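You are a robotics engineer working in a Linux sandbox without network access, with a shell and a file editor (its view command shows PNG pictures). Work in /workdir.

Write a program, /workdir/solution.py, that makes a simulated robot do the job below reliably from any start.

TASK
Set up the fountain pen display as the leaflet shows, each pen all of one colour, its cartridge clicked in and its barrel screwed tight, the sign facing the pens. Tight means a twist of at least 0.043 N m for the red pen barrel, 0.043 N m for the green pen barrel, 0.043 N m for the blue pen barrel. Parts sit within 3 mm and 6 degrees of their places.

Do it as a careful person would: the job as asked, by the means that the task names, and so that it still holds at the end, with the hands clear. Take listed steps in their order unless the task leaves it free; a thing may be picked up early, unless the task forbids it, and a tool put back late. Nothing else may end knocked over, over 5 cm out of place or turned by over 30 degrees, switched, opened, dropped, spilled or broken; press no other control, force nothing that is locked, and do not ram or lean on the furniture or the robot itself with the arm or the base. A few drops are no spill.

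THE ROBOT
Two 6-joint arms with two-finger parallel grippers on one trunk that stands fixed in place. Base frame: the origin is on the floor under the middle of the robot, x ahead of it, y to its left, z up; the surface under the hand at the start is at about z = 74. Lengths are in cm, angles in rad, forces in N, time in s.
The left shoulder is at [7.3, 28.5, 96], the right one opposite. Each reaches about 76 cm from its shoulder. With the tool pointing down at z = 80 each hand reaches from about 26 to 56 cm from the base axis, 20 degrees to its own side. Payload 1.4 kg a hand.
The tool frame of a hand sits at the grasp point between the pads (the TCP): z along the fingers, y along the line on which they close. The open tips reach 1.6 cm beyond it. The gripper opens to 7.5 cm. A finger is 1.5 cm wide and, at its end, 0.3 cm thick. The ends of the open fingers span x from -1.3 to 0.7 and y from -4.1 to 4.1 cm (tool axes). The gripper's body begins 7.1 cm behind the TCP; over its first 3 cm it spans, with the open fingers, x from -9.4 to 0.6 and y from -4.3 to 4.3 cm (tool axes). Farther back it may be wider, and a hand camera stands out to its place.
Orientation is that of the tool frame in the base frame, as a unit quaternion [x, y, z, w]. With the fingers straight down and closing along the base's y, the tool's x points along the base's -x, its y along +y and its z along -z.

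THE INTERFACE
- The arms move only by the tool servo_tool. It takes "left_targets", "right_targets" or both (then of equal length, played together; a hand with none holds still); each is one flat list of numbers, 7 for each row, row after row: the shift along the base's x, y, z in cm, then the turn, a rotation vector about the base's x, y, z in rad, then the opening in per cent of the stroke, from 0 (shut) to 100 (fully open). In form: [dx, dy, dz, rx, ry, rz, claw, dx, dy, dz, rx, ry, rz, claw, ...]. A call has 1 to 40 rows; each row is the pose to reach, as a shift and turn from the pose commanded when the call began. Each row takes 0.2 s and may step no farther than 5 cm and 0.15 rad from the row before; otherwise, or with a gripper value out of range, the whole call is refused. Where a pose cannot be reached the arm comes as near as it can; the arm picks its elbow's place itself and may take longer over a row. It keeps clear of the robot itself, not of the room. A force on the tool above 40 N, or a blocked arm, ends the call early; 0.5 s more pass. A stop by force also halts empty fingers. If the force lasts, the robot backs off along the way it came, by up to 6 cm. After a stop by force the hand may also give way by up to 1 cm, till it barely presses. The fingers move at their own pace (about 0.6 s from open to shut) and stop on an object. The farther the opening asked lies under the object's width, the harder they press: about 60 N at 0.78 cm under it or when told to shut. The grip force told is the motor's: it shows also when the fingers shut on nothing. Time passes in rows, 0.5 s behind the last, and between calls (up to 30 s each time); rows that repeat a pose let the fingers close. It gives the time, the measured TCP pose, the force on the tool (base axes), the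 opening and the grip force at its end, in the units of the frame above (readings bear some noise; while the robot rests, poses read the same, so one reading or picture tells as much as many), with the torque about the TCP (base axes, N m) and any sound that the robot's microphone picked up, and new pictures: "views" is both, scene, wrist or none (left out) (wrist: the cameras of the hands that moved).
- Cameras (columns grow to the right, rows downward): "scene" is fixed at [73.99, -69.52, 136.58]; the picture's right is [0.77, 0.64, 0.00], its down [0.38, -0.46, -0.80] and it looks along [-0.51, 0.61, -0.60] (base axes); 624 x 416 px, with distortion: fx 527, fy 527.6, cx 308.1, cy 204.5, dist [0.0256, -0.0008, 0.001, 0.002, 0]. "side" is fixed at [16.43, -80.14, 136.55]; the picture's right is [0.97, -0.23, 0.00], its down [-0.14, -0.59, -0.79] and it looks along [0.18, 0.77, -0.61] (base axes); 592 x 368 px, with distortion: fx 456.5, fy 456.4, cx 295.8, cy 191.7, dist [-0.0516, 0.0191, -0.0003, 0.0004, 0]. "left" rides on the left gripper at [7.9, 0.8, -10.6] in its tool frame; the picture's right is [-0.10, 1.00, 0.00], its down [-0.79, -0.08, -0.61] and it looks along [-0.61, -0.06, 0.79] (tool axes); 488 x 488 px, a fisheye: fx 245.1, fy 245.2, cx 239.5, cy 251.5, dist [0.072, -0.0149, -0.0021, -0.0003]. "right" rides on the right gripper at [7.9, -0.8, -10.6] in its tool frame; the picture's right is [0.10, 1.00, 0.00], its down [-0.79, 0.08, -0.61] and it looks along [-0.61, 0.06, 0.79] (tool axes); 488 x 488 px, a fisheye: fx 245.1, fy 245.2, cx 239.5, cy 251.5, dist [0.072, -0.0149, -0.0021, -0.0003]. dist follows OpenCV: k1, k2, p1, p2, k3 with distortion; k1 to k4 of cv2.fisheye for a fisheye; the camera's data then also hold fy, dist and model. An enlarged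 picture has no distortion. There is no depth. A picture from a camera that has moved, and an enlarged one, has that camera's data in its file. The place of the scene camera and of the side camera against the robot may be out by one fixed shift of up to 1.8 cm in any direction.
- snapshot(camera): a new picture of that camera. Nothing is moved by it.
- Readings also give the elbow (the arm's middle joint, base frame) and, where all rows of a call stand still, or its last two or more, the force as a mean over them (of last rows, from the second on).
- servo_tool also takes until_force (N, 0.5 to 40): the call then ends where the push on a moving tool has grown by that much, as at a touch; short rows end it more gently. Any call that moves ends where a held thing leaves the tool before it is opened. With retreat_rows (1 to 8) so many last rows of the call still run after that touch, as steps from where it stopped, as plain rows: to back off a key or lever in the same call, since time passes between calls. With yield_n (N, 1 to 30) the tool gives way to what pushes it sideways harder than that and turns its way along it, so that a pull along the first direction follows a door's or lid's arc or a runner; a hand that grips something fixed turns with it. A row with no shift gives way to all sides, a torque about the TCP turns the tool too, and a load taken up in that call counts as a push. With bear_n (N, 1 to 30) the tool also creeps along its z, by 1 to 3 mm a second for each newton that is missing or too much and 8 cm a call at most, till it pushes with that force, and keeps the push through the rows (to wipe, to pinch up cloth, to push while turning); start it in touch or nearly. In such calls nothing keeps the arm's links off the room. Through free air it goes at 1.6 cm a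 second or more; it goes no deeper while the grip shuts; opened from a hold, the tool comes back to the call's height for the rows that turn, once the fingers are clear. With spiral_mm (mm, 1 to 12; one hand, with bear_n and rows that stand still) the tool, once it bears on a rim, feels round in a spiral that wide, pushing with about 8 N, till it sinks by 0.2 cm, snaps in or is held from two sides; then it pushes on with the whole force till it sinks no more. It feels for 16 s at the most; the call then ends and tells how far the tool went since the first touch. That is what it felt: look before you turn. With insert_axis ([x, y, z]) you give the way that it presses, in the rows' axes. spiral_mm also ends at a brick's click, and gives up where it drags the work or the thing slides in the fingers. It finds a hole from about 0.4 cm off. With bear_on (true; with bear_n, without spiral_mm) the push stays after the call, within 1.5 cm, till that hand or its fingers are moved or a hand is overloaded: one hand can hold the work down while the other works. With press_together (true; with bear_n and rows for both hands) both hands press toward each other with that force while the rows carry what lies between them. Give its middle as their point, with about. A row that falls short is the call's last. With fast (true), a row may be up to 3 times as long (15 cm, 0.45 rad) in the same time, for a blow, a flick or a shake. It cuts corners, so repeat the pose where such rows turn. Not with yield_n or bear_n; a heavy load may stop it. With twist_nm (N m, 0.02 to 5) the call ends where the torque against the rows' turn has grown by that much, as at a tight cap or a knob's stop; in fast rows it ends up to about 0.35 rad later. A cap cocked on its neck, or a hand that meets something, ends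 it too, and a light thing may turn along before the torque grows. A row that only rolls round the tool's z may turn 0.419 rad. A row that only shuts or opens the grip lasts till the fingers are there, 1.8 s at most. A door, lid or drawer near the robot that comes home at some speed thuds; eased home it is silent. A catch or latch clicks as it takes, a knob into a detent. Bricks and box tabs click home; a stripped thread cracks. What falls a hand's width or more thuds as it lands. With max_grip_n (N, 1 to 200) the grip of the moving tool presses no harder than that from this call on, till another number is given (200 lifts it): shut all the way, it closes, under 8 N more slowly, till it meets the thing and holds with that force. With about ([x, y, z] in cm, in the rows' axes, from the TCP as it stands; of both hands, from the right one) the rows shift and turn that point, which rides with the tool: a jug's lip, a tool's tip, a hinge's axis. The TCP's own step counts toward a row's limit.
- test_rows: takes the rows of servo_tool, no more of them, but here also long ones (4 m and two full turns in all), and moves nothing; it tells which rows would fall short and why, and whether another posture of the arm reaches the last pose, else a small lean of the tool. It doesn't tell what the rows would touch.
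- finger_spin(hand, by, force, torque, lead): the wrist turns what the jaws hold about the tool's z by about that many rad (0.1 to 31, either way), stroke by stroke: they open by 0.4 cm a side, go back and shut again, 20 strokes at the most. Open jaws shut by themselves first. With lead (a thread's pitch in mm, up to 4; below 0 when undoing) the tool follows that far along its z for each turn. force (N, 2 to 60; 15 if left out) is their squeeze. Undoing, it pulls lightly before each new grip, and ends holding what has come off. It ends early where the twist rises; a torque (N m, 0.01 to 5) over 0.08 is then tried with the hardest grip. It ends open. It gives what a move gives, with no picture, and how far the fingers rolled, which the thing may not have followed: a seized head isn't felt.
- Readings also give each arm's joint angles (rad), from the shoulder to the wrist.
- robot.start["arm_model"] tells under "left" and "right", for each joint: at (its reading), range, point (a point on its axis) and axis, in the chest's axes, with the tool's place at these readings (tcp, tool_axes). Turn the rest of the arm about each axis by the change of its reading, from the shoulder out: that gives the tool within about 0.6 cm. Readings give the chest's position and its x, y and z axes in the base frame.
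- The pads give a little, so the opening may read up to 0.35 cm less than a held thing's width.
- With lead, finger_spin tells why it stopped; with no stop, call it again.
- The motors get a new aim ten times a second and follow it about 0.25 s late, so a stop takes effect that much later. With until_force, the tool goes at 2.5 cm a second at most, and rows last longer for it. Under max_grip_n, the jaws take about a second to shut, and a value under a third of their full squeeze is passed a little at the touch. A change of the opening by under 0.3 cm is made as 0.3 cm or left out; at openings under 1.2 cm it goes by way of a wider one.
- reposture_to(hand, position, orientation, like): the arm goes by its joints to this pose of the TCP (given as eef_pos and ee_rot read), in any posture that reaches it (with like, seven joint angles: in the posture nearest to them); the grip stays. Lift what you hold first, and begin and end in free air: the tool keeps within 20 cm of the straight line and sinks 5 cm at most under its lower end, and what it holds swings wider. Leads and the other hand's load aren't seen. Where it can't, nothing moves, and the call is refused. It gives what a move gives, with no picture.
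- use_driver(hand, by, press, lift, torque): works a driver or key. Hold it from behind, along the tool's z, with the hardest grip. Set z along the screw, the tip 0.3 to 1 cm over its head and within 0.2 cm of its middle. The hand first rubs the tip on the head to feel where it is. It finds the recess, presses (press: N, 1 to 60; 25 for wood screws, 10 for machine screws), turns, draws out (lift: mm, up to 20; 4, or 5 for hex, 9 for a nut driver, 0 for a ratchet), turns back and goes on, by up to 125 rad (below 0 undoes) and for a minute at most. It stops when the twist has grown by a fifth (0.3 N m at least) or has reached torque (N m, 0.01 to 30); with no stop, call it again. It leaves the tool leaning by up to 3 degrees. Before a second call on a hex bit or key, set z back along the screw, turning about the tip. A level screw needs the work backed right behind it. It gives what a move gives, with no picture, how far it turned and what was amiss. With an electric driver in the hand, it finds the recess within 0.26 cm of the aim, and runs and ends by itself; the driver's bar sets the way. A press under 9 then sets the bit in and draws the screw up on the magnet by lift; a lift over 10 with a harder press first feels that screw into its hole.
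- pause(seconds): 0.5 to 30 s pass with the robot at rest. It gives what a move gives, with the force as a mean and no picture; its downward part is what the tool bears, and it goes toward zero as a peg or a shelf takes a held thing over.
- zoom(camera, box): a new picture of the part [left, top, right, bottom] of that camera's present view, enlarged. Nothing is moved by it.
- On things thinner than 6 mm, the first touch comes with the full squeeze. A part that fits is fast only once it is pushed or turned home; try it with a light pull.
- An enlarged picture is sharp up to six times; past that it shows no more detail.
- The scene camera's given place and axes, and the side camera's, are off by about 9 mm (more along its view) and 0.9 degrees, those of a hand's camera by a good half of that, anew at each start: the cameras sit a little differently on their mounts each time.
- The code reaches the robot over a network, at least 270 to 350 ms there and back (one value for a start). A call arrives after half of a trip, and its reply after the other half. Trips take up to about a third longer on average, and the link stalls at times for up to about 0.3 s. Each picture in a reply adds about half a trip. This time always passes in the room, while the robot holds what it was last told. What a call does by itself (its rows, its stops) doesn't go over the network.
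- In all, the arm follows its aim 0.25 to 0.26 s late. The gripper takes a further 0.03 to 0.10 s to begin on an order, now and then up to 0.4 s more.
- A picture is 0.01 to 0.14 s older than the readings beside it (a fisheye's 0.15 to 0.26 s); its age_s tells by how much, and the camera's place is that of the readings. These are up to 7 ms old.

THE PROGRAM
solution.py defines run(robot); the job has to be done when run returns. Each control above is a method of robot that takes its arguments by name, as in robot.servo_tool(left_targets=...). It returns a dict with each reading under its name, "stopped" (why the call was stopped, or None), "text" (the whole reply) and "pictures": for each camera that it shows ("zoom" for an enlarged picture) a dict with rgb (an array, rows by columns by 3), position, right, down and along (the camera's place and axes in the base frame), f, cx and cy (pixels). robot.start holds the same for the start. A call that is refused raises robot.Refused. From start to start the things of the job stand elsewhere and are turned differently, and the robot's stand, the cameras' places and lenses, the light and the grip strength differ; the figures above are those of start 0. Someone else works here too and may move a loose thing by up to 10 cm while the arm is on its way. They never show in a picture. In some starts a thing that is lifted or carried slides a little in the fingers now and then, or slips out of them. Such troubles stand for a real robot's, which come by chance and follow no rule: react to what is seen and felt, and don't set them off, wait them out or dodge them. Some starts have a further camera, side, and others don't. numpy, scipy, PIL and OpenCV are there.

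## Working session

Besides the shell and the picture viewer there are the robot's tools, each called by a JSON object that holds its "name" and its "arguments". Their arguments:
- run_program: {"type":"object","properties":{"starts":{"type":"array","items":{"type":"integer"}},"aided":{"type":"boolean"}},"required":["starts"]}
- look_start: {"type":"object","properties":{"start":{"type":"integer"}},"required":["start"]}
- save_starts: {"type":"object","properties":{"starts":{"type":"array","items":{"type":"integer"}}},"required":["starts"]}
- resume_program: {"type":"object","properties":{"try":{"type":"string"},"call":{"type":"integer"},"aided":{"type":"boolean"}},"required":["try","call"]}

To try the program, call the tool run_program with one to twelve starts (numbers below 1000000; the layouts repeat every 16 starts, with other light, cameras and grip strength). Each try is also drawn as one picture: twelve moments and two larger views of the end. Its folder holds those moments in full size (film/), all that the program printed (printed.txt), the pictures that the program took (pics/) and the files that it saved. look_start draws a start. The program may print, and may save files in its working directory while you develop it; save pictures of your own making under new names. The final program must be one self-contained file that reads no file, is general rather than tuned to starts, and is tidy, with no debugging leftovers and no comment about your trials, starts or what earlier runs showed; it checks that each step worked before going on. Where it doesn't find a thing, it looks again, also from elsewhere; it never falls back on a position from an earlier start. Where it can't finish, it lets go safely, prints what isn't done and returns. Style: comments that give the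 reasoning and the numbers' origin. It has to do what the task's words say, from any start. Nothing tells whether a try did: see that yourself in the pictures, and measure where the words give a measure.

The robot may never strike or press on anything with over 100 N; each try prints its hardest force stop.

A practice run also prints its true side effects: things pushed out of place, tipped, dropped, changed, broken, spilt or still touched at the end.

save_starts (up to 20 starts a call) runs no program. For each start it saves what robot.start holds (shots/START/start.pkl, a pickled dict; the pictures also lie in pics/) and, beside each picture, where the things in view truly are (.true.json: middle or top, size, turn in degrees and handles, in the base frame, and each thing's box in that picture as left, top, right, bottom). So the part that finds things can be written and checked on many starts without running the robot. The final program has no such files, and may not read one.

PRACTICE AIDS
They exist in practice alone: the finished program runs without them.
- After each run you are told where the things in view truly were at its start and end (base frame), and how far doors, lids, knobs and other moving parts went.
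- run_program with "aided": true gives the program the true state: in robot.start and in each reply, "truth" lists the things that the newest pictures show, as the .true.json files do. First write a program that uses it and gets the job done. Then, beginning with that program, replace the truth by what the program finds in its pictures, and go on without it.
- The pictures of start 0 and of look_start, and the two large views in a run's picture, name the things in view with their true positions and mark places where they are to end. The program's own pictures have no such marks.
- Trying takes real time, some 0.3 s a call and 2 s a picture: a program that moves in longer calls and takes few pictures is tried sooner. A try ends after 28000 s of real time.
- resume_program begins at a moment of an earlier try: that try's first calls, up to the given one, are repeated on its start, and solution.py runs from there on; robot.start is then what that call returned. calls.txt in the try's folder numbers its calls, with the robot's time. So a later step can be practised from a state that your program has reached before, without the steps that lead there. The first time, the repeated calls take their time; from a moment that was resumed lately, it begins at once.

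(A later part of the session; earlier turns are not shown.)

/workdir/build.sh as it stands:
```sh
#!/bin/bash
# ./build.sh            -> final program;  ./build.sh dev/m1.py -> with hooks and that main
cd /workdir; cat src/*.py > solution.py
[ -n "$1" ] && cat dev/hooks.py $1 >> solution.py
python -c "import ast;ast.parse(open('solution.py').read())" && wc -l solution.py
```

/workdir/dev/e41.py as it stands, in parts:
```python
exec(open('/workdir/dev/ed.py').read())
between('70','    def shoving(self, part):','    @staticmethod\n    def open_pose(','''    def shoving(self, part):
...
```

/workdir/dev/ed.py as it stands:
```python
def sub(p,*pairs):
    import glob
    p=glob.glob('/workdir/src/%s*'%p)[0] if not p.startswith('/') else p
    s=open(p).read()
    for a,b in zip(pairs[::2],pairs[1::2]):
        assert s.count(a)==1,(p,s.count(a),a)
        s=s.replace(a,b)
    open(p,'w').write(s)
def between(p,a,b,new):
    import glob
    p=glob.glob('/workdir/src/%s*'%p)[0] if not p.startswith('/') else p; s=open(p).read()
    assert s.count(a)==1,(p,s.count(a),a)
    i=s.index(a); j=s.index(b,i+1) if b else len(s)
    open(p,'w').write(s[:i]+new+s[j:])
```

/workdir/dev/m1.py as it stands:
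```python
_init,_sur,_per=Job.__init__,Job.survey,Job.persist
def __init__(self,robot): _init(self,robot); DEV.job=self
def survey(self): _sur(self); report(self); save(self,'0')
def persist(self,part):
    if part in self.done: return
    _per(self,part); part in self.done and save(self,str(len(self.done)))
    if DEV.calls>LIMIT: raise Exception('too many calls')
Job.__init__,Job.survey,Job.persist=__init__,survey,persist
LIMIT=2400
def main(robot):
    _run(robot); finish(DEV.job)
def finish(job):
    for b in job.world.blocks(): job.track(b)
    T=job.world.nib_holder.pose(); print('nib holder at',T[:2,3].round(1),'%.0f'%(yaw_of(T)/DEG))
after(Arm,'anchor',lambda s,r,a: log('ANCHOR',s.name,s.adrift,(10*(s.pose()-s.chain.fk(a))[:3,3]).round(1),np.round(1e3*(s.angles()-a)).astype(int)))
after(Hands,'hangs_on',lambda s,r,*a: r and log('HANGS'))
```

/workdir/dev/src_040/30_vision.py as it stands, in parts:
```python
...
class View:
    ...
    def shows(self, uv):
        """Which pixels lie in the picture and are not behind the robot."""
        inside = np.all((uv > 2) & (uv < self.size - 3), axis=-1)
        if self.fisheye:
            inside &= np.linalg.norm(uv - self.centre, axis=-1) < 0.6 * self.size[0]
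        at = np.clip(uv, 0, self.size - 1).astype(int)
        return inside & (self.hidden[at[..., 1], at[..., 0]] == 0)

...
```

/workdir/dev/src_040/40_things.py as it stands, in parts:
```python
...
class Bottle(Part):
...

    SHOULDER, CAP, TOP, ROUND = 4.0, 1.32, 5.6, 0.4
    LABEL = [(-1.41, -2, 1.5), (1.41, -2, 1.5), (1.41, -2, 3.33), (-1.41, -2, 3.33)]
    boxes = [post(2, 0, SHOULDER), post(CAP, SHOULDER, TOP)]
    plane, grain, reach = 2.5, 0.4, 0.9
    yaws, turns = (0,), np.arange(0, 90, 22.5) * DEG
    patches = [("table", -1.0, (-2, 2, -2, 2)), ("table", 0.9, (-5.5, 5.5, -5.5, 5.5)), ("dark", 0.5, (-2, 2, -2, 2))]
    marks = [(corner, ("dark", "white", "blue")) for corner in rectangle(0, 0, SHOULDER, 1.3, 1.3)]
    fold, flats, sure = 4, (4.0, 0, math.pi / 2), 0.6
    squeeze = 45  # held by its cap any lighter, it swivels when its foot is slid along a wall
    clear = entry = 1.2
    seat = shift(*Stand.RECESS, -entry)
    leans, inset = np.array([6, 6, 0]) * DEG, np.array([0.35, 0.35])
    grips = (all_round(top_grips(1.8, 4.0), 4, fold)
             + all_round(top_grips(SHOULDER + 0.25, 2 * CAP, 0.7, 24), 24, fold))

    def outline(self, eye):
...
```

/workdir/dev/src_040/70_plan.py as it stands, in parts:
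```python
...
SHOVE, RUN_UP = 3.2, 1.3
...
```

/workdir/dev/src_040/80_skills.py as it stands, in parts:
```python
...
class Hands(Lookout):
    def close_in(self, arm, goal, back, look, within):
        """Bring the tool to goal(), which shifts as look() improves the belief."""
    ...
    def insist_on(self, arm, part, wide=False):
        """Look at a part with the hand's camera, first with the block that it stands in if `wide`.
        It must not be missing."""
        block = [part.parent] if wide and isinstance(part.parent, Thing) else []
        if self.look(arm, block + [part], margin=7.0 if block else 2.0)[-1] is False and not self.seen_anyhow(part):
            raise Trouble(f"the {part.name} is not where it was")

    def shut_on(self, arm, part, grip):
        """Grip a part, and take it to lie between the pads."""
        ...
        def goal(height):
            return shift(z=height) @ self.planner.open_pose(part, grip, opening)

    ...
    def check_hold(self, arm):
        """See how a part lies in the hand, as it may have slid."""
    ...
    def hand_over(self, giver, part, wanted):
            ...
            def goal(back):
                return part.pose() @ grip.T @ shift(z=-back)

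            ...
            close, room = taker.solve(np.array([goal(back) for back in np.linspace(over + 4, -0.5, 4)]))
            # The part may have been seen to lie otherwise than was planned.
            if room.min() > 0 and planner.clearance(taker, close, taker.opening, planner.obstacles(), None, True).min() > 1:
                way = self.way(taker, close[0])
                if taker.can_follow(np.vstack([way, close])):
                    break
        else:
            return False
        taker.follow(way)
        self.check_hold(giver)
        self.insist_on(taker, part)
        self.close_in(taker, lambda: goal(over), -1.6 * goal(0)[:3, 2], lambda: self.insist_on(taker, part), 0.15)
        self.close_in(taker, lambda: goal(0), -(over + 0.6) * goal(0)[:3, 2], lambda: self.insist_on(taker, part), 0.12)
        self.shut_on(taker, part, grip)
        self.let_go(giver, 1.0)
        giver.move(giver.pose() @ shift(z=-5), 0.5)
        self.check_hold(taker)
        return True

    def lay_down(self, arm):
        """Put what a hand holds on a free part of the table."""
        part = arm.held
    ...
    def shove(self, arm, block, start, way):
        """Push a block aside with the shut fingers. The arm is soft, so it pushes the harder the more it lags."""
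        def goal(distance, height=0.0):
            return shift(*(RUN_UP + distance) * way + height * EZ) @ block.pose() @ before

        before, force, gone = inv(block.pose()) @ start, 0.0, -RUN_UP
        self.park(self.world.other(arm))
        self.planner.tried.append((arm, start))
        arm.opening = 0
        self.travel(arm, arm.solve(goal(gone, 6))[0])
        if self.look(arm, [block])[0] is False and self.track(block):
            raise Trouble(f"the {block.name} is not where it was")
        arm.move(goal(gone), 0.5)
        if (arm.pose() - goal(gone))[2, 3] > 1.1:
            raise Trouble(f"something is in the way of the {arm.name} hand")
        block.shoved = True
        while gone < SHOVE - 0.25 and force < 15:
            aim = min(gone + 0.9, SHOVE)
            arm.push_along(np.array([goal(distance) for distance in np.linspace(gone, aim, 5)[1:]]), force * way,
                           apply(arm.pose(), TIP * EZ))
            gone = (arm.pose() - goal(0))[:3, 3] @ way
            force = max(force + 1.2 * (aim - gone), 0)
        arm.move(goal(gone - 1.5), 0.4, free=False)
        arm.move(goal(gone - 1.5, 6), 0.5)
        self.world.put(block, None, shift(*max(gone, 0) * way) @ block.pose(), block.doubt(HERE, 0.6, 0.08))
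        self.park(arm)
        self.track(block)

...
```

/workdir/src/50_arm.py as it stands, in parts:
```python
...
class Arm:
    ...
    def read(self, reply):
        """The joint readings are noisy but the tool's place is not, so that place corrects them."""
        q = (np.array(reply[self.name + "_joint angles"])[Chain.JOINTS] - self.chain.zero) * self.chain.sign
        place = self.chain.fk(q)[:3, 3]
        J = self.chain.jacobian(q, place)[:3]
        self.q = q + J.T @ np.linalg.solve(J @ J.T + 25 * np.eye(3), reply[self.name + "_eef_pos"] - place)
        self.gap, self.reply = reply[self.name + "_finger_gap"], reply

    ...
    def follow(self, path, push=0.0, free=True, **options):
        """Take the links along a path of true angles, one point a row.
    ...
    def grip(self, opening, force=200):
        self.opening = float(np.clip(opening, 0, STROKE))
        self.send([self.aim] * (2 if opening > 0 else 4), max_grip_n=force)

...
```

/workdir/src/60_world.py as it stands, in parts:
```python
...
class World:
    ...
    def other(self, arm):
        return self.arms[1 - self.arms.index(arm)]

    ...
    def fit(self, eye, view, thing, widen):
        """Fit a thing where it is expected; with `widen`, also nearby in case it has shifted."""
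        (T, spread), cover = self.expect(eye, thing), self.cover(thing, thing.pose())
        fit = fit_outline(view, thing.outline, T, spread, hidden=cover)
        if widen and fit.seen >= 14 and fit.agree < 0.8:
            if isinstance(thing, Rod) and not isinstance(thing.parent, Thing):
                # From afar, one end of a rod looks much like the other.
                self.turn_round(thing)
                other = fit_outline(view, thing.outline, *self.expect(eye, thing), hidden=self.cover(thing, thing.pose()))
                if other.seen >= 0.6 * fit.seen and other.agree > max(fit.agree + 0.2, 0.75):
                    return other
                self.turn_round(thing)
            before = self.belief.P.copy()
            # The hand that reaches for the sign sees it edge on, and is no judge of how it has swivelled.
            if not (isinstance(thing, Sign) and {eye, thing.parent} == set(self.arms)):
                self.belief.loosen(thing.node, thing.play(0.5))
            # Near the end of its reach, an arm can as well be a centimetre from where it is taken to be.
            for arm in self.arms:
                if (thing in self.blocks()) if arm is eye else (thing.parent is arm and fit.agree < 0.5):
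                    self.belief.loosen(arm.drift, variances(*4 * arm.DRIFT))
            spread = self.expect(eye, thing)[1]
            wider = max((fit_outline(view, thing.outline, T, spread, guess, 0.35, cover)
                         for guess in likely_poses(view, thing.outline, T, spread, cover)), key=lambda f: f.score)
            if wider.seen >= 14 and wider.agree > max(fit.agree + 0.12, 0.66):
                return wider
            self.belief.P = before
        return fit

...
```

```bash
cd /workdir && grep -n "class Grip" -A22 src/38_hand.py; grep -n "def top_grips" -A12 src/*.py; sed -n 114,253p src/50_arm.py; grep -n "passing_grips" src/*.py; grep -n "def held_by_end" -A6 src/40_things.py
```

```text
111:class Grip:
112-    """A way to hold a thing: the tool's pose T in its frame. A makeshift one only serves to move
113-    the thing out into the open.
114-
115-    The fingers may shut on it askew, from the pose `entry` with `span` between them, and turn it.
116-    """
117-
118-    def __init__(self, T, width, cost, makeshift=False, kind=None, entry=None, span=None):
119-        self.T, self.width, self.cost, self.makeshift, self.kind = T, width, cost, makeshift, kind or self
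120-        self.entry, self.span = T if entry is None else entry, span or width
121-
122-    def askew(self, point, axis, angle, cost):
123-        """The same grip, begun with the hand turned about an axis through a point of the thing."""
124-        entry = about(point, spin(axis, angle * DEG)) @ self.T
125-        span = self.width / math.cos(angle * DEG) + 1.4 * abs(math.tan(angle * DEG))
126-        return Grip(self.T, self.width, self.cost + cost, self.makeshift, self.kind, entry, span)
127-
128-
129-def all_round(grips, count, fold):
130-    """Grips from `count` headings round the z axis. Those that the thing's symmetry (`fold` times
131-    in a turn) makes alike are of one kind."""
132-    return [Grip(spin(2, 2 * math.pi * k / count) @ grip.T, grip.width, grip.cost,
133-                 kind=(grip, k % max(1, count // fold))) for grip in grips for k in range(count)]
src/38_hand.py:136:def top_grips(low, width, cost=0.0, leeway=35):
src/38_hand.py-137-    """A tilt of about 15 degrees keeps the hand under its wrist, where it is stiffest."""
src/38_hand.py-138-    return [Grip(from_the_top(low, tilt), width, cost + ((tilt - 15) / leeway) ** 2)
src/38_hand.py-139-            for tilt in (-15, 0, 10, 20, 30, 38, 45, 52, 59)]
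src/38_hand.py-140-
src/38_hand.py-141-
src/38_hand.py-142-def table_grips(places, radius, width, makeshift=False):
src/38_hand.py-143-    """Grips on a rod that lies with its x pointing down, with the fingertips on the table.
src/38_hand.py-144-
src/38_hand.py-145-    To reach far or keep off a wall, the hand may lean along the rod and across it, and may come
src/38_hand.py-146-    askew: the rod then swivels into line as the fingers shut.
src/38_hand.py-147-    """
src/38_hand.py-148-    grips = []

    def send(self, aims, **options):
        """Play the motors' aims, one a row. Any stop but an asked-for one on twist is a trouble."""
        for first in range(0, len(aims), 40):
            chunk, before = np.array(aims[first:first + 40]), self.q
            self.read(self.robot.servo_tool(**self.rows(chunk), **options))
            self.aim, stopped, text = chunk[-1], self.reply["stopped"], self.reply["text"]
            self.age(np.abs(self.q - before).max())
            if isinstance(self.held, Cartridge) and re.search(r"heard:.*(snap|click)", text):
                self.held.clicked = True
            if stopped:
                self.take_stock()
                if "twist_nm" in options and "torque" in stopped:
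                    return
                raise Trouble(f"the {self.name} arm did not get there: {stopped}")
            # A row that falls short is the call's last. Stretched out, the arm falls a few degrees short
            # even of where it stands. That does no harm there, but the robot counts on from it.
            short = re.search(r"\(row (\d+):.*short by ([\d.]+) cm and ([\d.]+) rad", text)
            self.adrift |= bool(short)
            if short and (np.abs(chunk[int(short[1]) - 1] - self.aim).max() > 0.02
                          or float(short[2]) > 0.5 or float(short[3]) > 0.12):
                self.take_stock()
                raise Trouble(f"the {self.name} arm has no room")

    def take_stock(self):
        """After a stop the robot counts its rows from about where the arm stands."""
        self.aim, self.sag, self.adrift = self.q, np.zeros(6), True

    def anchor(self, angles):
        """Make that count exact again, by naming the pose of a posture that the arm has just reached."""
        aim = self.readings(angles)
        T = self.chain.fk(aim)
        try:
            self.read(self.robot.reposture_to(hand=self.name, position=T[:3, 3].tolist(),
                                              orientation=Rotation.from_matrix(T[:3, :3]).as_quat().tolist(),
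                                              like=list(self.reply[self.name + "_joint angles"])))
        except self.robot.Refused:
            return
        self.aim, self.sag, self.adrift = aim, np.zeros(6), False
        if self.reply["stopped"]:
            self.take_stock()

    def age(self, moved):
        keep = math.exp(-moved / 0.8 - (0.02 if moved > 0.003 else 0.001))
        self.drift.value = self.drift.value * keep
        self.belief.loosen(self.drift, variances(*self.DRIFT) * (1 - keep ** 2), keep)
        self.belief.loosen(self.cap, variances(*[0.03] * 6) * (1 - keep ** 2))
        if self.held is not None:
            self.belief.loosen(self.held.node, variances(0.005, 0.002, 0.005, 0.0005, 0.001, 0.0005))

    def follow(self, path, push=0.0, free=True, **options):
        """Take the links along a path of true angles, one point a row.

        Each motor is aimed ahead by its friction and play. `push` is a further aim (for each row
        or for all) that makes the hand press. Only a free move tells how the arm sags.
        """
        last, aims = self.angles(), []
        push = np.broadcast_to(push, (len(path), 6))
        for angles, extra in zip(path, push):
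            step = angles - last
            self.heading = np.where(np.abs(step) > 4e-4, np.sign(step), self.heading)
            self.slack = np.where(np.abs(step) > 4e-4, -self.heading * self.PLAY, self.slack)
            aims.append(self.readings(angles - self.slack) + self.heading * self.FRICTION + self.sag + extra)
            last = angles
        travelled = np.abs(np.diff(np.vstack([self.angles(), path]), axis=0)).sum(axis=0)
        self.send(self.spaced(aims), **options)
        if free:
            self.sag += np.where(travelled > 0.012, 0.7 * np.clip(last - self.angles(), -0.025, 0.025), 0)

    def spaced(self, aims):
        """Put in rows wherever a step would pass the servo's limit of 5 cm and 0.15 rad."""
        out = [self.aim]
        for aim in aims:
            step, last = np.abs(gap_between(self.chain.fk(out[-1]), self.chain.fk(aim))), out[-1]
            n = 1 + int(max(norm(step[:3]) / 4.2, norm(step[3:]) / 0.125))
            out += [last + (aim - last) * k / n for k in range(1, n + 1)]
        return out[1:]

    def sweep(self, a, b):
        """A path by the joints that starts and ends gently, so that the servo cuts no corner."""
        length = np.linalg.norm(np.diff(self.chain.fk(np.linspace(a, b, 8))[:, :3, 3], axis=0), axis=1).sum()
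        n = 2 + int(max(length / 2.8, np.abs(b - a).max() / 0.1))
        part = np.arange(1, n + 1) / n
        return a + np.outer(0.5 * part + 0.25 * (1 - np.cos(math.pi * part)), b - a)

    def line(self, goal, start=None, step=0.6):
        """A straight path of the tool, `step` cm a row."""
        start = self.pose() if start is None else start
        way = gap_between(start, goal)
        n = 1 + int(max(norm(way[:3]), 12 * norm(way[3:])) / step)
        path, room = self.solve(np.array([nudge(start, way * k / n) for k in range(1, n + 1)]))
        if room.min() < -0.05:
            raise Trouble(f"the {self.name} arm cannot reach along its way")
        return path

    def move(self, goal, step=0.6, free=True):
        self.follow(self.line(goal, step=step), free=free)

    def come_down(self, goal, back, free=True):
        """Arrive at a pose from `back` (a shift) before it, with every joint sliding as it stops.

        A joint that has stuck jumps by some millimetres at the hand when it breaks loose, but
        one that slides stops within half a millimetre of where it did before. So a joint that
        would hardly move on the way in is first drawn back a little.
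        """
        start = shift(*back) @ goal
        path = self.line(goal, start, 0.4)
        first = self.solve(start)[0]
        way = path[-1] - first
        swerve = np.where(way < -0.003, 1, -1) * np.maximum(0.014 - np.abs(way), 0)
        fade = np.clip(1 - np.arange(1, len(path) + 1) / max(1, len(path) - 1), 0, 1)
        lead = self.line(start, step=0.9)
        lead[-1] += swerve
        self.follow(np.vstack([lead, lead[-1:], path + np.outer(fade, swerve)]), free=free)

    def bend_for(self, force, point, angles=None):
        """The further aim with which the springy joints press with a force at a point."""
        J = self.chain.jacobian(self.angles() if angles is None else angles, point)
        return J[:3].T @ force / 100 / self.STIFFNESS

    def press(self, forces, point):
        """Stay where the hand is and push down at a point, with one force for each row."""
        self.follow(np.tile(self.angles(), (len(forces), 1)), np.outer(forces, self.bend_for(-EZ, point)), False)

    def push_along(self, poses, forces, point, **options):
        """Go through tool poses, one a row, pressing at a point with a force for each."""
        path, room = self.solve(poses)
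        if room.min() < -0.05:
            raise Trouble(f"the {self.name} arm cannot reach along its way")
        forces = np.broadcast_to(forces, (len(path), 3))
        self.follow(path, [self.bend_for(force, point, angles) for force, angles in zip(forces, path)], False, **options)

    def grip(self, opening, force=200):
        self.opening = float(np.clip(opening, 0, STROKE))
        self.send([self.aim] * (2 if opening > 0 else 4), max_grip_n=force)

    def can_follow(self, path):
        """Whether the robot's own guard lets the arm along a path."""
        aims = self.readings(path[::-1][::1 + len(path) // 40][::-1]) + self.sag
        return "fall short" not in self.robot.test_rows(**self.rows(aims))["text"]
src/40_things.py:159:    passing_grips = []    # by which one hand holds it while the other changes its grip
src/40_things.py:376:    passing_grips = all_round([Grip(shift(x, 0, 2.2) @ spin(1, angle) @ from_the_top(0, tilt), 0.4, abs(tilt) / 30)
src/70_plan.py:184:        for grip in part.grips + part.passing_grips:
src/70_plan.py:207:                if grip.makeshift or part.passing_grips:
src/80_skills.py:212:                    or self.hand_over(arm, part, {grip.kind: grip.cost for grip in part.passing_grips})):
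204:    def held_by_end(self):
205-        """Whether a hand holds it from above, as it must to set it in place."""
206-        T = self.node.value
207-        return T[2, 2] < 0.1 and abs(T[1, 2]) < 0.3 and apply(inv(T), PAD)[2] > self.handle
208-
209-    def face(self, direction, width):
210-        """The way across it, near this direction of its frame, in which the pads come to lie."""
```

```bash
cd /workdir && rm -rf dev/src_041 && cp -r src dev/src_041 && python - <<'E'
exec(open('/workdir/dev/ed.py').read())
sub('60','''            if isinstance(thing, Rod) and not isinstance(thing.parent, Thing):
                # From afar, one end of a rod looks much like the other.
''','''            if isinstance(thing, Rod) and not isinstance(thing.parent, Thing) and eye in self.arms:
                # From afar, one end of a rod looks much like the other. Only a hand's camera can put that right.
''')
sub('80','while gone < SHOVE - 0.25 and','while gone < SHOVE - 0.4 and',
'''        self.close_in(taker, lambda: goal(0), -(over + 0.6) * goal(0)[:3, 2], lambda: self.insist_on(taker, part), 0.12)
        self.shut_on(taker, part, grip)
''','''        self.close_in(taker, lambda: goal(0), -(over + 0.6) * goal(0)[:3, 2], lambda: self.insist_on(taker, part), 0.12)
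        if isinstance(part, Nib):
            # Two millimetres too deep, the pads meet the collar under the spigot, and may slip off that.
            taker.grip(0, part.squeeze)
            if taker.gap > grip.width + 0.2:
                taker.grip(grip.width + 1.4)
                self.close_in(taker, lambda: goal(0.15), -(over + 0.6) * goal(0)[:3, 2], lambda: self.insist_on(taker, part), 0.12)
        self.shut_on(taker, part, grip)
''')
sub('40','fold, flats, sure = 4, (4.0, 0, math.pi / 2), 0.6','fold, flats, sure = 4, (4.0, 0, math.pi / 2), 0.75')
E
cat src/10_geom.py src/20_kin.py src/35_belief.py
```

```text
import itertools
import math
import re

import cv2
import numpy as np
from scipy.sparse.csgraph import dijkstra
from scipy.spatial.transform import Rotation

# ----------------------------------------------------------------------------------------------
# Geometry. Lengths in cm; a pose is a 4 x 4 matrix that maps a thing's own frame into another.
# ----------------------------------------------------------------------------------------------

EX, EY, EZ = np.eye(3)
DEG = math.pi / 180


def unit(v):
    v = np.asarray(v, float)
    return v / np.maximum(np.linalg.norm(v, axis=-1, keepdims=True), 1e-12)


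def norm(v):
    return float(np.linalg.norm(v))


def wrap(angle, period=2 * math.pi):
    return (angle + period / 2) % period - period / 2


def rot(v):
    return cv2.Rodrigues(np.asarray(v, float))[0]


def rotvec(R):
    half = 0.5 * np.array([R[2, 1] - R[1, 2], R[0, 2] - R[2, 0], R[1, 0] - R[0, 1]])
    sine, cosine = norm(half), (R[0, 0] + R[1, 1] + R[2, 2] - 1) / 2
    if cosine < -0.9:
        return Rotation.from_matrix(R[:3, :3]).as_rotvec()
    return half * (math.atan2(sine, cosine) / sine if sine > 1e-9 else 1.0)


def pose(R=None, p=(0, 0, 0)):
    T = np.eye(4)
    if R is not None:
        T[:3, :3] = R
    T[:3, 3] = p
    return T


def shift(x=0.0, y=0.0, z=0.0):
    return pose(None, (x, y, z))


def spin(axis, angle):
    """A turn about the x, y or z axis (0, 1, 2) as a pose; a stack of them for many angles."""
    T = np.zeros(np.shape(angle) + (4, 4))
    i, j = (axis + 1) % 3, (axis + 2) % 3
    T[..., axis, axis] = T[..., 3, 3] = 1
    T[..., i, i] = T[..., j, j] = np.cos(angle)
    T[..., j, i] = np.sin(angle)
    T[..., i, j] = -T[..., j, i]
    return T


def upright(x, y, z, yaw):
    return shift(x, y, z) @ spin(2, yaw)


def about(point, T):
    """The turn T, made about a point."""
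    return shift(*point) @ T @ shift(*np.negative(point))


inv = np.linalg.inv


def apply(T, points):
    moved = np.asarray(points, float) @ np.swapaxes(T[..., :3, :3], -1, -2)
    return moved + (T[:3, 3] if T.ndim == 2 else T[..., None, :3, 3])


def yaw_of(T):
    return math.atan2(T[1, 0], T[0, 0])


def lean_of(T):
    """Angle between a pose's z and the vertical."""
    return math.acos(np.clip(T[2, 2], -1, 1))


def swing(a, b):
    """The shortest rotation that takes direction a to direction b."""
    axis = np.cross(a, b)
    return rot(unit(axis) * math.atan2(norm(axis), np.dot(a, b)))


def nudge(T, step):
    """T shifted by step[:3] and turned by step[3:], both along its own axes."""
    return T @ pose(rot(step[3:]), step[:3])


def gap_between(A, B):
    """The step that nudges pose A onto pose B."""
    D = inv(A) @ B
    return np.r_[D[:3, 3], rotvec(D)]


def box_corners(low, high):
    return np.array(list(itertools.product(*zip(low, high))), float)


def variances(*sigmas):
    return np.diag(np.square(sigmas))


def carried(T, spread):
    """The covariance of a frame's step, as a step of a thing that is fixed at T in that frame."""
    back = T[:3, :3].T
    carry = np.kron(np.eye(2), back)
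    carry[:3, 3:] = back @ np.cross(T[:3, 3], np.eye(3))
    return carry @ spread @ carry.T


class Boxes:
    """Many boxes at once, each given as (pose, low corner, high corner)."""

    def __init__(self, boxes):
        self.into = inv(np.array([T @ shift(*np.add(low, high) / 2) for T, low, high in boxes]))
        self.half = np.array([np.subtract(high, low) / 2 for _, low, high in boxes])

    def distance(self, points):
        """From each point to the nearest box; negative inside one."""
        flat = points.reshape(-1, 3).astype(np.float32)
        best = np.full(len(flat), np.inf, np.float32)
        for into, half in zip(self.into.astype(np.float32), self.half.astype(np.float32)):
            x, y, z = np.abs(into[:3, :3] @ flat.T + into[:3, 3:]) - half[:, None]
            outside = np.sqrt(np.maximum(x, 0) ** 2 + np.maximum(y, 0) ** 2 + np.maximum(z, 0) ** 2)
            best = np.minimum(best, np.where(outside > 0, outside, np.maximum(np.maximum(x, y), z)))
        return best.reshape(points.shape[:-1])

    def hide(self, points, eye, margin):
        """Which points cannot be seen from the eye for a box in the way."""
        a = apply(self.into, points)
        way = apply(self.into, eye[None]) - a
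        way[np.abs(way) < 1e-9] = 1e-9
        size = (self.half + margin)[:, None]
        near, far = (-size - a) / way, (size - a) / way
        enter, leave = np.minimum(near, far).max(axis=2), np.maximum(near, far).min(axis=2)
        return ((enter < leave) & (leave > 0) & (enter < 1)).any(axis=0)


# ----------------------------------------------------------------------------------------------
# Kinematics. Joint angles are (yaw, shoulder, elbow, pitch, side, roll), the same way round for
# both arms. Every function takes one set of angles or poses, or a stack of them.
# ----------------------------------------------------------------------------------------------


class Chain:
    """One arm's links, measured off the robot's own arm model."""

    JOINTS = [0, 1, 3, 4, 5, 6]  # the model's third joint is a dummy
    AXES = [2, 1, 1, 1, 0, 2]

    def __init__(self, start, side):
        model = start["arm_model"][side]
        at, ends, point, axis = (np.array(model[k], float)[self.JOINTS] for k in ("at", "range", "point", "axis"))
        self.sign = np.array([axis[0, 2], 1, 1, 1, axis[0, 2], axis[0, 2]])
        self.zero = np.array([0, 0, 0, 0, math.pi / 2, 0])
        self.low, self.high = np.sort((ends.T - self.zero) * self.sign, axis=0)
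        q = (at - self.zero) * self.sign
        ahead = np.array([math.cos(q[0]), math.sin(q[0]), 0])
        wrist = point[4] + axis[4] * np.dot(point[5] - point[4], axis[4])
        fore = point[3] - point[2]
        self.base = pose(Rotation.from_matrix(np.array(start["chest axes"]).T).as_matrix(),
                         start["chest position"]) @ shift(*point[0, :2], point[1, 2])
        self.bend = math.atan2(fore @ ahead, fore[2]) - q[1] - q[2]
        self.out, self.upper, self.fore = (point[1] - point[0]) @ ahead, norm(point[2] - point[1]), norm(fore)
        self.neck = norm(wrist - point[3])
        self.tool = np.array(model["tool_axes"]) @ (np.array(model["tcp"]) - wrist)
        self.links = [np.eye(4), shift(x=self.out), shift(z=self.upper),
                      shift(self.fore * math.sin(self.bend), 0, self.fore * math.cos(self.bend)),
                      shift(z=self.neck), np.eye(4)]

    def frames(self, q):
        """The pose of each joint, and last that of the tool."""
        q, T, out = np.asarray(q, float), self.base, []
        for k, (link, axis) in enumerate(zip(self.links, self.AXES)):
            T = T @ link @ spin(axis, q[..., k])
            out.append(T)
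        return out + [T @ shift(*self.tool)]

    def fk(self, q):
        return self.frames(q)[-1]

    def ik(self, T):
        """The angles (elbow up) for tool poses. Out of reach, the elbow is given as straight."""
        T = inv(self.base) @ T
        wrist = T[..., :3, 3] - T[..., :3, :3] @ self.tool
        yaw = np.arctan2(wrist[..., 1], wrist[..., 0])
        M = spin(2, -yaw) @ T
        side = -np.arcsin(np.clip(M[..., 1, 2], -1, 1))
        pitch = np.arctan2(M[..., 0, 2], M[..., 2, 2]) % (2 * math.pi)
        roll = np.arctan2(M[..., 1, 0], M[..., 1, 1])
        r = np.hypot(wrist[..., 0], wrist[..., 1]) - self.out - self.neck * np.sin(pitch)
        z = wrist[..., 2] - self.neck * np.cos(pitch)
        cosine = (r * r + z * z - self.upper ** 2 - self.fore ** 2) / (2 * self.upper * self.fore)
        fold = np.arccos(np.clip(cosine, -1, 1))
        shoulder = np.arctan2(r, z) - np.arctan2(self.fore * np.sin(fold), self.upper + self.fore * np.cos(fold))
        elbow = fold - self.bend
        return np.stack([yaw, shoulder, elbow, pitch - shoulder - elbow, side, roll], -1)

    def room(self, q):
        """The least distance from a limit, in rad. A straight elbow is one too: near it the arm
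        has no control along its length."""
        return np.minimum(np.minimum(q - self.low, self.high - q).min(axis=-1), 0.5 * (q[..., 2] + self.bend) - 0.12)

    def carry(self, q, step):
        """The change of the angles that moves the hand as a small step of the arm's foot would."""
        yaw, shoulder, elbow, wrist, side, _ = np.moveaxis(q, -1, 0)
        (up_r, up_z), (fore_r, fore_z), (neck_r, neck_z), (across, ahead) = (
            (np.sin(a), np.cos(a)) for a in (shoulder, shoulder + elbow + self.bend, shoulder + elbow + wrist, yaw))
        r = self.out + self.upper * up_r + self.fore * fore_r + self.neck * neck_r
        z = self.upper * up_z + self.fore * fore_z + self.neck * neck_z
        (out, aside), (tip, nod) = ((x * ahead + y * across, y * ahead - x * across) for x, y in (step[:2], step[3:5]))
        slew = (aside - tip * z) / np.maximum(r, 5)
        roll = (tip * neck_r - slew * neck_z) / np.maximum(np.cos(side), 0.2)
        pitch = nod + roll * np.sin(side)
        dr, dz = out + nod * z - self.neck * neck_z * pitch, step[2] - nod * r + self.neck * neck_r * pitch
        lever = np.maximum(np.sin(elbow + self.bend), 0.05)
        upper, fore = (dr * fore_r + dz * fore_z) / (self.upper * lever), -(dr * up_r + dz * up_z) / (self.fore * lever)
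        return np.stack([slew + step[5], upper, fore - upper, pitch - fore, tip * neck_z + slew * neck_r, roll], -1)

    def jacobian(self, q, point):
        """Motion of a point that rides on the tool (cm), and the tool's turn, for each joint."""
        frames = self.frames(q)
        axes = np.array([T[:3, axis] for T, axis in zip(frames, self.AXES)])
        return np.vstack([np.cross(axes, point - np.array([T[:3, 3] for T in frames[:6]])).T, axes.T])


# ----------------------------------------------------------------------------------------------
# One Kalman filter holds everything that is uncertain: the errors of the joints, the cameras'
# places and the things' poses. So a picture of a known thing also corrects the arm that took it.
# ----------------------------------------------------------------------------------------------


class Node:
    """Six numbers in the filter: a pose, or an error for each joint."""

    def __init__(self, value, spread, at):
        self.value, self.first, self.at = value, (value, spread), slice(at, at + 6)

    def stepped(self, step):
        return nudge(self.value, step) if self.value.ndim == 2 else self.value + step


class Belief:
    # No outline or lens model is better than this (cm, rad).
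    FLOOR = variances(0.012, 0.012, 0.012, 0.002, 0.002, 0.002)

    def __init__(self):
        self.nodes, self.P = [], np.zeros((0, 0))

    def add(self, value, spread):
        self.nodes.append(Node(value, spread, len(self.P)))
        self.P = np.pad(self.P, (0, 6))
        self.reset(self.nodes[-1], value, spread)
        return self.nodes[-1]

    def reset(self, node, value, spread):
        node.value = value
        self.loosen(node, spread, 0.0)

    def loosen(self, node, spread, keep=1.0):
        """Add doubt, after keeping only a part of the old."""
        self.P[node.at] *= keep
        self.P[:, node.at] *= keep
        self.P[node.at, node.at] += spread

    def unsettle(self, nodes, share):
        """Doubt what has been learnt again, by a share of the first doubt."""
        for node in nodes:
            self.loosen(node, share ** 2 * node.first[1])

    def forget(self, nodes):
        for node in nodes:
            self.reset(node, *node.first)

    def slopes(self, read, nodes):
        """The pose that read() gives, and how it steps with each number of the filter."""
        T, H = read(), np.zeros((6, len(self.P)))
        for node in set(nodes):
            value = node.value
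            for k, step in enumerate(1e-5 * np.eye(6)):
                node.value = node.stepped(step)
                H[:, node.at.start + k] = gap_between(T, read()) / 1e-5
                node.value = value
        return T, H

    def predict(self, read, nodes):
        T, H = self.slopes(read, nodes)
        return T, H @ self.P @ H.T

    def restate(self, node, read, nodes):
        """Let a node stand for the pose that read() gives, keeping what is known about it."""
        node.value, H = self.slopes(read, nodes)
        cross = H @ self.P
        self.P[node.at], self.P[:, node.at] = cross, cross.T
        self.P[node.at, node.at] = cross @ H.T

    def surprise(self, read, nodes, fit):
        """How far a fit lies from what is expected, in standard deviations."""
        T, spread = self.predict(read, nodes)
        miss = fit.rest - fit.rows @ gap_between(fit.T, T)
        return math.sqrt(miss @ np.linalg.solve(fit.rows @ (spread + self.FLOOR) @ fit.rows.T + np.eye(len(miss)), miss))

    def update(self, read, nodes, fit):
        noise = np.eye(len(fit.rows)) + fit.rows @ self.FLOOR @ fit.rows.T
        before, total = [node.value for node in self.nodes], np.zeros(len(self.P))
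        # The first errors are several degrees, too much for one linear step.
        for _ in range(4):
            T, H = self.slopes(read, nodes)
            H = fit.rows @ H
            gain = np.linalg.solve(H @ self.P @ H.T + noise, H @ self.P).T
            last, total = total, gain @ (fit.rest - fit.rows @ gap_between(fit.T, T) + H @ total)
            for node, value in zip(self.nodes, before):
                node.value = value
                node.value = node.stepped(total[node.at])
            if np.abs((total - last).reshape(-1, 6)[:, 3:]).max() < 0.01:
                break
        self.P -= gain @ H @ self.P
        self.P = (self.P + self.P.T) / 2
```

```bash
cd /workdir && python - <<'E'
exec(open('/workdir/dev/ed.py').read())
between('80','''        taker.follow(way)
        self.check_hold(giver)
''','''        self.shut_on(taker, part, grip)
''','''
        def bring(back, run_up, within):
            self.close_in(taker, lambda: goal(back), -run_up * goal(0)[:3, 2], lambda: self.insist_on(taker, part), within)

        taker.follow(way)
        self.check_hold(giver)
        self.insist_on(taker, part)
        bring(over, 1.6, 0.15)
        bring(0, over + 0.6, 0.12)
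        if isinstance(part, Nib):
            # Two millimetres too deep, the pads meet the collar under the spigot, and may slip off that.
            taker.grip(0, part.squeeze)
            if taker.gap > grip.width + 0.2:
                taker.grip(grip.width + 1.4)
                bring(0.15, over + 0.6, 0.12)
''')
sub('10','import itertools\n','''"""Set up the fountain pen display as the leaflet shows.

The three nib units go point down into the stand's sockets of their colours, a cartridge is clicked
into each and a barrel screwed over it; then the sign goes into its slot and the ink into its recess.

The fits are close to within a millimetre, while the arms' readings are out by many times that. So
every thing is found by fitting its outline to pictures, the same fits calibrate arms and cameras, and
each approach is corrected by looking. Each step is checked; after a trouble the hands back off, the
things are looked for again, and the part is taken on from wherever it has got to.
"""

import itertools
''')
E
sed -n '/def hand_over/,/def lay_down/p' src/80_skills.py; grep -n -i -E "#.*\b(start|starts|run|runs|trial|tried|earlier|debug|todo|seen in)\b" src/*.py; grep -n "print(" src/*.py; grep -n -E "open\(|pickle|truth|imwrite" src/*.py; awk 'length>130{print FILENAME": "FNR": "length}' src/*.py; ./build.sh; python dev/names.py | grep -v "unused local"
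```

```text
    def hand_over(self, giver, part, wanted):
        """Pass a part to the other hand, in a grip of the `wanted` kinds. False if the hands find no way to meet."""
        taker, planner = self.world.other(giver), self.planner
        meetings = planner.meetings(part.node.value, giver.gap, part, wanted)
        self.park(taker)
        for angles, grip in itertools.islice(planner.handovers(giver, part, part.node.value, giver.gap, meetings), 0, 120, 15):
            def goal(back):
                return part.pose() @ grip.T @ shift(z=-back)

            self.travel(giver, angles)
            planner.tried.append((giver, giver.pose()))
            self.check_hold(giver)
            taker.opening = grip.width + 1.4
            over = 0.4 + lowest_tip(grip.T, 0, -EZ) + part.boxes[-1][2][2]
            close, room = taker.solve(np.array([goal(back) for back in np.linspace(over + 4, -0.5, 4)]))
            # The part may have been seen to lie otherwise than was planned.
            if room.min() > 0 and planner.clearance(taker, close, taker.opening, planner.obstacles(), None, True).min() > 1:
                way = self.way(taker, close[0])
                if taker.can_follow(np.vstack([way, close])):
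                    break
        else:
            return False

        def bring(back, run_up, within):
            self.close_in(taker, lambda: goal(back), -run_up * goal(0)[:3, 2], lambda: self.insist_on(taker, part), within)

        taker.follow(way)
        self.check_hold(giver)
        self.insist_on(taker, part)
        bring(over, 1.6, 0.15)
        bring(0, over + 0.6, 0.12)
        if isinstance(part, Nib):
            # Two millimetres too deep, the pads meet the collar under the spigot, and may slip off that.
            taker.grip(0, part.squeeze)
            if taker.gap > grip.width + 0.2:
                taker.grip(grip.width + 1.4)
                bring(0.15, over + 0.6, 0.12)
        self.shut_on(taker, part, grip)
        self.let_go(giver, 1.0)
        giver.move(giver.pose() @ shift(z=-5), 0.5)
        self.check_hold(taker)
        return True

    def lay_down(self, arm):
src/60_world.py:282:        # The patches place a thing only roughly, so the fit starts from several sides of that,
src/85_job.py:139:            print(f"Trouble: {trouble}.")
src/85_job.py:191:    print("Not done: " + ", ".join(left) + "." if left else "The display is set up.")
3040 solution.py
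unused def run
unused top run
attrs never read set()
longest line 130 over 120: 29
```

```bash
cd /workdir && sed -n 1,216p src/40_things.py
```

```text
# ----------------------------------------------------------------------------------------------
# The things. Their sizes are measured off enlarged pictures. Each has its z up when it stands
# as it should, the boxes that it fills, its outline, and the patches by which it is searched for.
# ----------------------------------------------------------------------------------------------

TABLE = 74.0
COLOURS = ("red", "green", "blue")
HERE = np.eye(4)


class Thing:
    plane = 0.0      # height over the table at which its patches show
    patches = []     # (shade, weight, (x from, x to, y from, y to)) in a view from above
    grain = 0.5      # cm for a pixel of that view
    yaws = np.arange(0, 180, 7.5) * DEG  # how the patches may be turned there
    turns = (0, math.pi)                 # and the thing against them
    reach = 1.8      # cm by which its outline may then be off
    marks = []       # (point, shades): where it must show one of these
    reversed = spin(2, math.pi)          # how it may be taken for itself, turned round
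    sure = 0.7       # the share of its outline that must fit when it is searched for

    def __init__(self, name):
        self.name, self.node, self.parent, self.known, self.shoved = name, None, None, False, False

    def pose(self):
        return self.node.value if self.parent is None else self.parent.pose() @ self.node.value

    def nodes(self):
        return [self.node] + ([] if self.parent is None else self.parent.nodes())

    def block(self):
        """The thing on the table that it stands in, or itself."""
        return self.parent.block() if isinstance(self.parent, Thing) else self

    def placed_boxes(self):
        T = self.pose()
        return [(T @ local, low, high) for local, low, high in self.boxes]

    def corners(self):
        return np.vstack([apply(T, box_corners(low, high)) for T, low, high in self.placed_boxes()])

    def middle(self):
        return self.corners().mean(axis=0)

    def outline(self, eye):
        return self.edges

    def resting(self, x, y, yaw):
        """Its pose on the table, when its patches lie at this place."""
        return upright(x, y, TABLE - self.boxes[0][1][2], yaw)

    def settled(self, T):
        """The pose on the table that is nearest to T."""
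        return self.resting(T[0, 3], T[1, 3], yaw_of(T))

    def doubt(self, T, shift_cm, yaw):
        """The covariance of its pose while it rests on the table."""
        return variances(shift_cm, shift_cm, 0.02, 0.0015, 0.0015, yaw)

    def play(self, size):
        """The covariance of a shift by about `size` cm, such as it can make where it is."""
        if self.parent is None:
            return self.doubt(self.pose(), size, size / 8) - self.doubt(self.pose(), 0, 0)
        spread = variances(*[size] * 3, *[size / 6] * 3)
        if not isinstance(self.parent, Thing):  # between two pads it swivels more easily still
            spread += carried(shift(*-PAD) @ self.node.value, variances(0, 0, 0, 0, size / 3, 0))
        return spread


def top_of(block):
    """The height of a block's top; None stands for the table."""
    return TABLE if block is None else block.pose()[2, 3]


def spot(shade, half_x, half_y, rim):
    """Patches for a rectangle of one shade, with other shades around it."""
    ratio = half_x * half_y / ((half_x + rim) * (half_y + rim) - half_x * half_y)
    return [(shade, 1 + 0.6 * ratio, (-half_x, half_x, -half_y, half_y)),
            (shade, -0.6 * (1 + ratio), (-half_x - rim, half_x + rim, -half_y - rim, half_y + rim))]


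class Stand(Thing):
    """Its frame lies in the middle of its top; the pens stand toward -y."""

    SOCKETS = {"red": (-9.2, -2.0), "green": (-3.4, -2.0), "blue": (2.4, -2.0)}
    SLOT, RECESS = (-3.4, 3.6), (8.85, -1.2)
    boxes = [(HERE, (-12.5, -5, -4), (12.5, 5, 0))]
    plane, patches = 2.5, spot("wood", 12.5, 5, 2.5)
    edges = np.vstack(
        [polygon_edge(rectangle(0, 0, 0, 12.5, 5), ANY, 0.6, 0.6),
         polygon_edge(rectangle(*SLOT, 0, 7.05, 0.23), LIGHTER, 0.6),
         polygon_edge(rectangle(*RECESS, 0, 2.05, 2.05), ANY, 0.4, 0.6)]
        + [polygon_edge(hexagon(x, y, 0, 1.3), LIGHTER, 0.18) for x, y in SOCKETS.values()]
        + [circle_edge((x, y - 2, 0.01), 0.5, unit(to_wood), 12, 0.5) for (x, y), to_wood
           in zip(SOCKETS.values(), [(-0.3, 0.6, 0.1), (0.9, 0.1, 0.1), (0.75, 0.45, -0.5)])])


class NibHolder(Thing):
    """The block that the sign starts in, leaning back in its slot."""

    SIGN = shift(0, 3.5, -1.0) @ spin(0, -3 * DEG)
    boxes = [(HERE, (-8.5, -6, -3.8), (8.5, 6, 0))]
    plane, patches = 3.0, spot("white", 8.5, 6, 2.5)
    marks = [((x, y, 0), ("white",)) for x in (-7, -2.6, 2.6, 7) for y in (-4.5, 0)]
    edges = np.vstack([circle_edge((x, -3, 0), 0.75, LIGHTER, 20, 1.5) for x in (-5.2, 0, 5.2)])

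    def outline(self, eye):
        return np.vstack([self.edges, box_edges(eye, *self.boxes[0][1:], 0.5, 0.3)])


class BarrelHolder(Thing):
    """A plate with holes for the cartridges (toward -y) and pegs for the barrels."""

    PLACES = (-5.2, 0.0, 5.2)
    boxes = [(HERE, (-8.5, -6, -2.0), (8.5, 6, 0))]
    plane, patches = 1.8, spot("white", 8.5, 6, 2.5)

    @property
    def marks(self):
        """Till it has been found, its barrels tell it from the other block."""
        return [] if self.known else [((x, 3, z), COLOURS) for x in self.PLACES for z in (0.7, 1.8, 3)]

    def outline(self, eye):
        plate = box_edges(eye, *self.boxes[0][1:], 0.4, 0.3)
        if self.known:
            return plate
        return np.vstack([plate] + [flanks(eye - (x, 3, 0), (0.3, 0.77), (5.5, 0.77), ANY, 0.4, 0.6)
                                    + np.r_[x, 3, np.zeros(11)] for x in self.PLACES])


class Leaflet(Thing):
    """A board on an easel, only ever in the way. Its frame lies in its lower edge."""

    BOARD = spin(0, -28 * DEG)
    boxes = [(BOARD, (-21, 0, 0), (21, 0.6, 29.7)), (HERE, (-21, 0, 0), (21, 19.3, 0.5))]
    patches = [("table", 1.0, (-20, 20, -1.6, 0)), ("table", -1.0, (-20, 20, 0, 2.4))]
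    yaws, turns, sure = np.arange(-135, -44, 3) * DEG, (0,), 0.4
    edges = polygon_edge(apply(BOARD, [(-21, 0, 0.2), (21, 0, 0.2), (21, 0, 29.7), (-21, 0, 29.7)]), ANY, 1.0)

    def resting(self, x, y, yaw):
        return upright(x, y, TABLE, yaw)


class Part(Thing):
    """A thing that has to be set in a place: `seat`, in the frame of the thing `base`.

    It is free above its seat from the height `clear` on, and a close fit below `entry`.
    """

    fold = 1        # how many times in a turn about its z it looks the same
    squeeze = 25    # N
    flats = (None, 0, 0)  # the width across its flat sides, the first one's direction, their spacing
    handle = 0.0    # a hand that is to set it in place must hold it above this height
    rest = 0.0      # how far it is raised from its resting pose when it has to be put down
    close_fit = 0.0  # the height on it at which the close fit begins
    leans = inset = None  # for a part that goes in corner first: how it leans, how far in the corner lands
    passing_grips = []    # by which one hand holds it while the other changes its grip
    base = seat = None
    home = None           # the holder that it stood in at first, and its pose there
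    turned = 0

    def seats(self):
        return self.base.pose() @ self.seat @ spin(2, 2 * math.pi * np.arange(self.fold) / self.fold)

    def place(self):
        """The one of its like seats that it is meant for."""
        return self.seats()[self.turned]

    def turn_for(self, seat):
        self.turned = self.turned if seat is None else seat
        return seat is not None

    def tool_over(self, height):
        """The pose of the hand that holds it, when it is this high over its place."""
        return shift(z=height) @ self.place() @ inv(self.node.value)

    def offset(self):
        """How far the start of its close fit is from where it should end up."""
        return apply(self.pose(), self.close_fit * EZ) - apply(self.place(), self.close_fit * EZ)

    def lies(self):
        return False

    def sunk(self):
        """Whether it has gone in past the rim of its seat."""
        off = self.offset()
        return not self.lies() and norm(off[:2]) < 0.45 and off[2] < self.entry - 0.35

    def sits(self, height=0.0):
        """Whether it is in its place, `height` over its seat, as closely as the job asks."""
        off, lean = self.offset(), lean_of(inv(self.place()) @ self.pose())
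        raised = self.base.offset()[2] if isinstance(self.base, Part) else 0
        return norm(off[:2]) < 0.3 and off[2] + raised < height + 0.2 and lean < 5.5 * DEG

    def grip_frame(self):
        """The pose that its grips are counted from."""
        return self.pose()

    def pick_grips(self):
        return self.grips

    def held_by_end(self):
        """Whether a hand holds it from above, as it must to set it in place."""
        T = self.node.value
        return T[2, 2] < 0.1 and abs(T[1, 2]) < 0.3 and apply(inv(T), PAD)[2] > self.handle

    def face(self, direction, width):
        """The way across it, near this direction of its frame, in which the pads come to lie."""
        angle = math.atan2(direction[1], direction[0])
        if width == self.flats[0]:
            angle -= wrap(angle - self.flats[1], self.flats[2])
        return np.array([math.cos(angle), math.sin(angle), 0])
```

```bash
cd /workdir && ./build.sh && cp solution.py dev/final_042.py && rm -rf dev/src_042 && cp -r src dev/src_042 && python -c "
import importlib.util
s=importlib.util.spec_from_file_location('s','solution.py'); m=importlib.util.module_from_spec(s); s.loader.exec_module(m); print(m.run)"; rm -rf __pycache__
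```

```text
3040 solution.py
<function run at 0x7fa14272b2e0>
```

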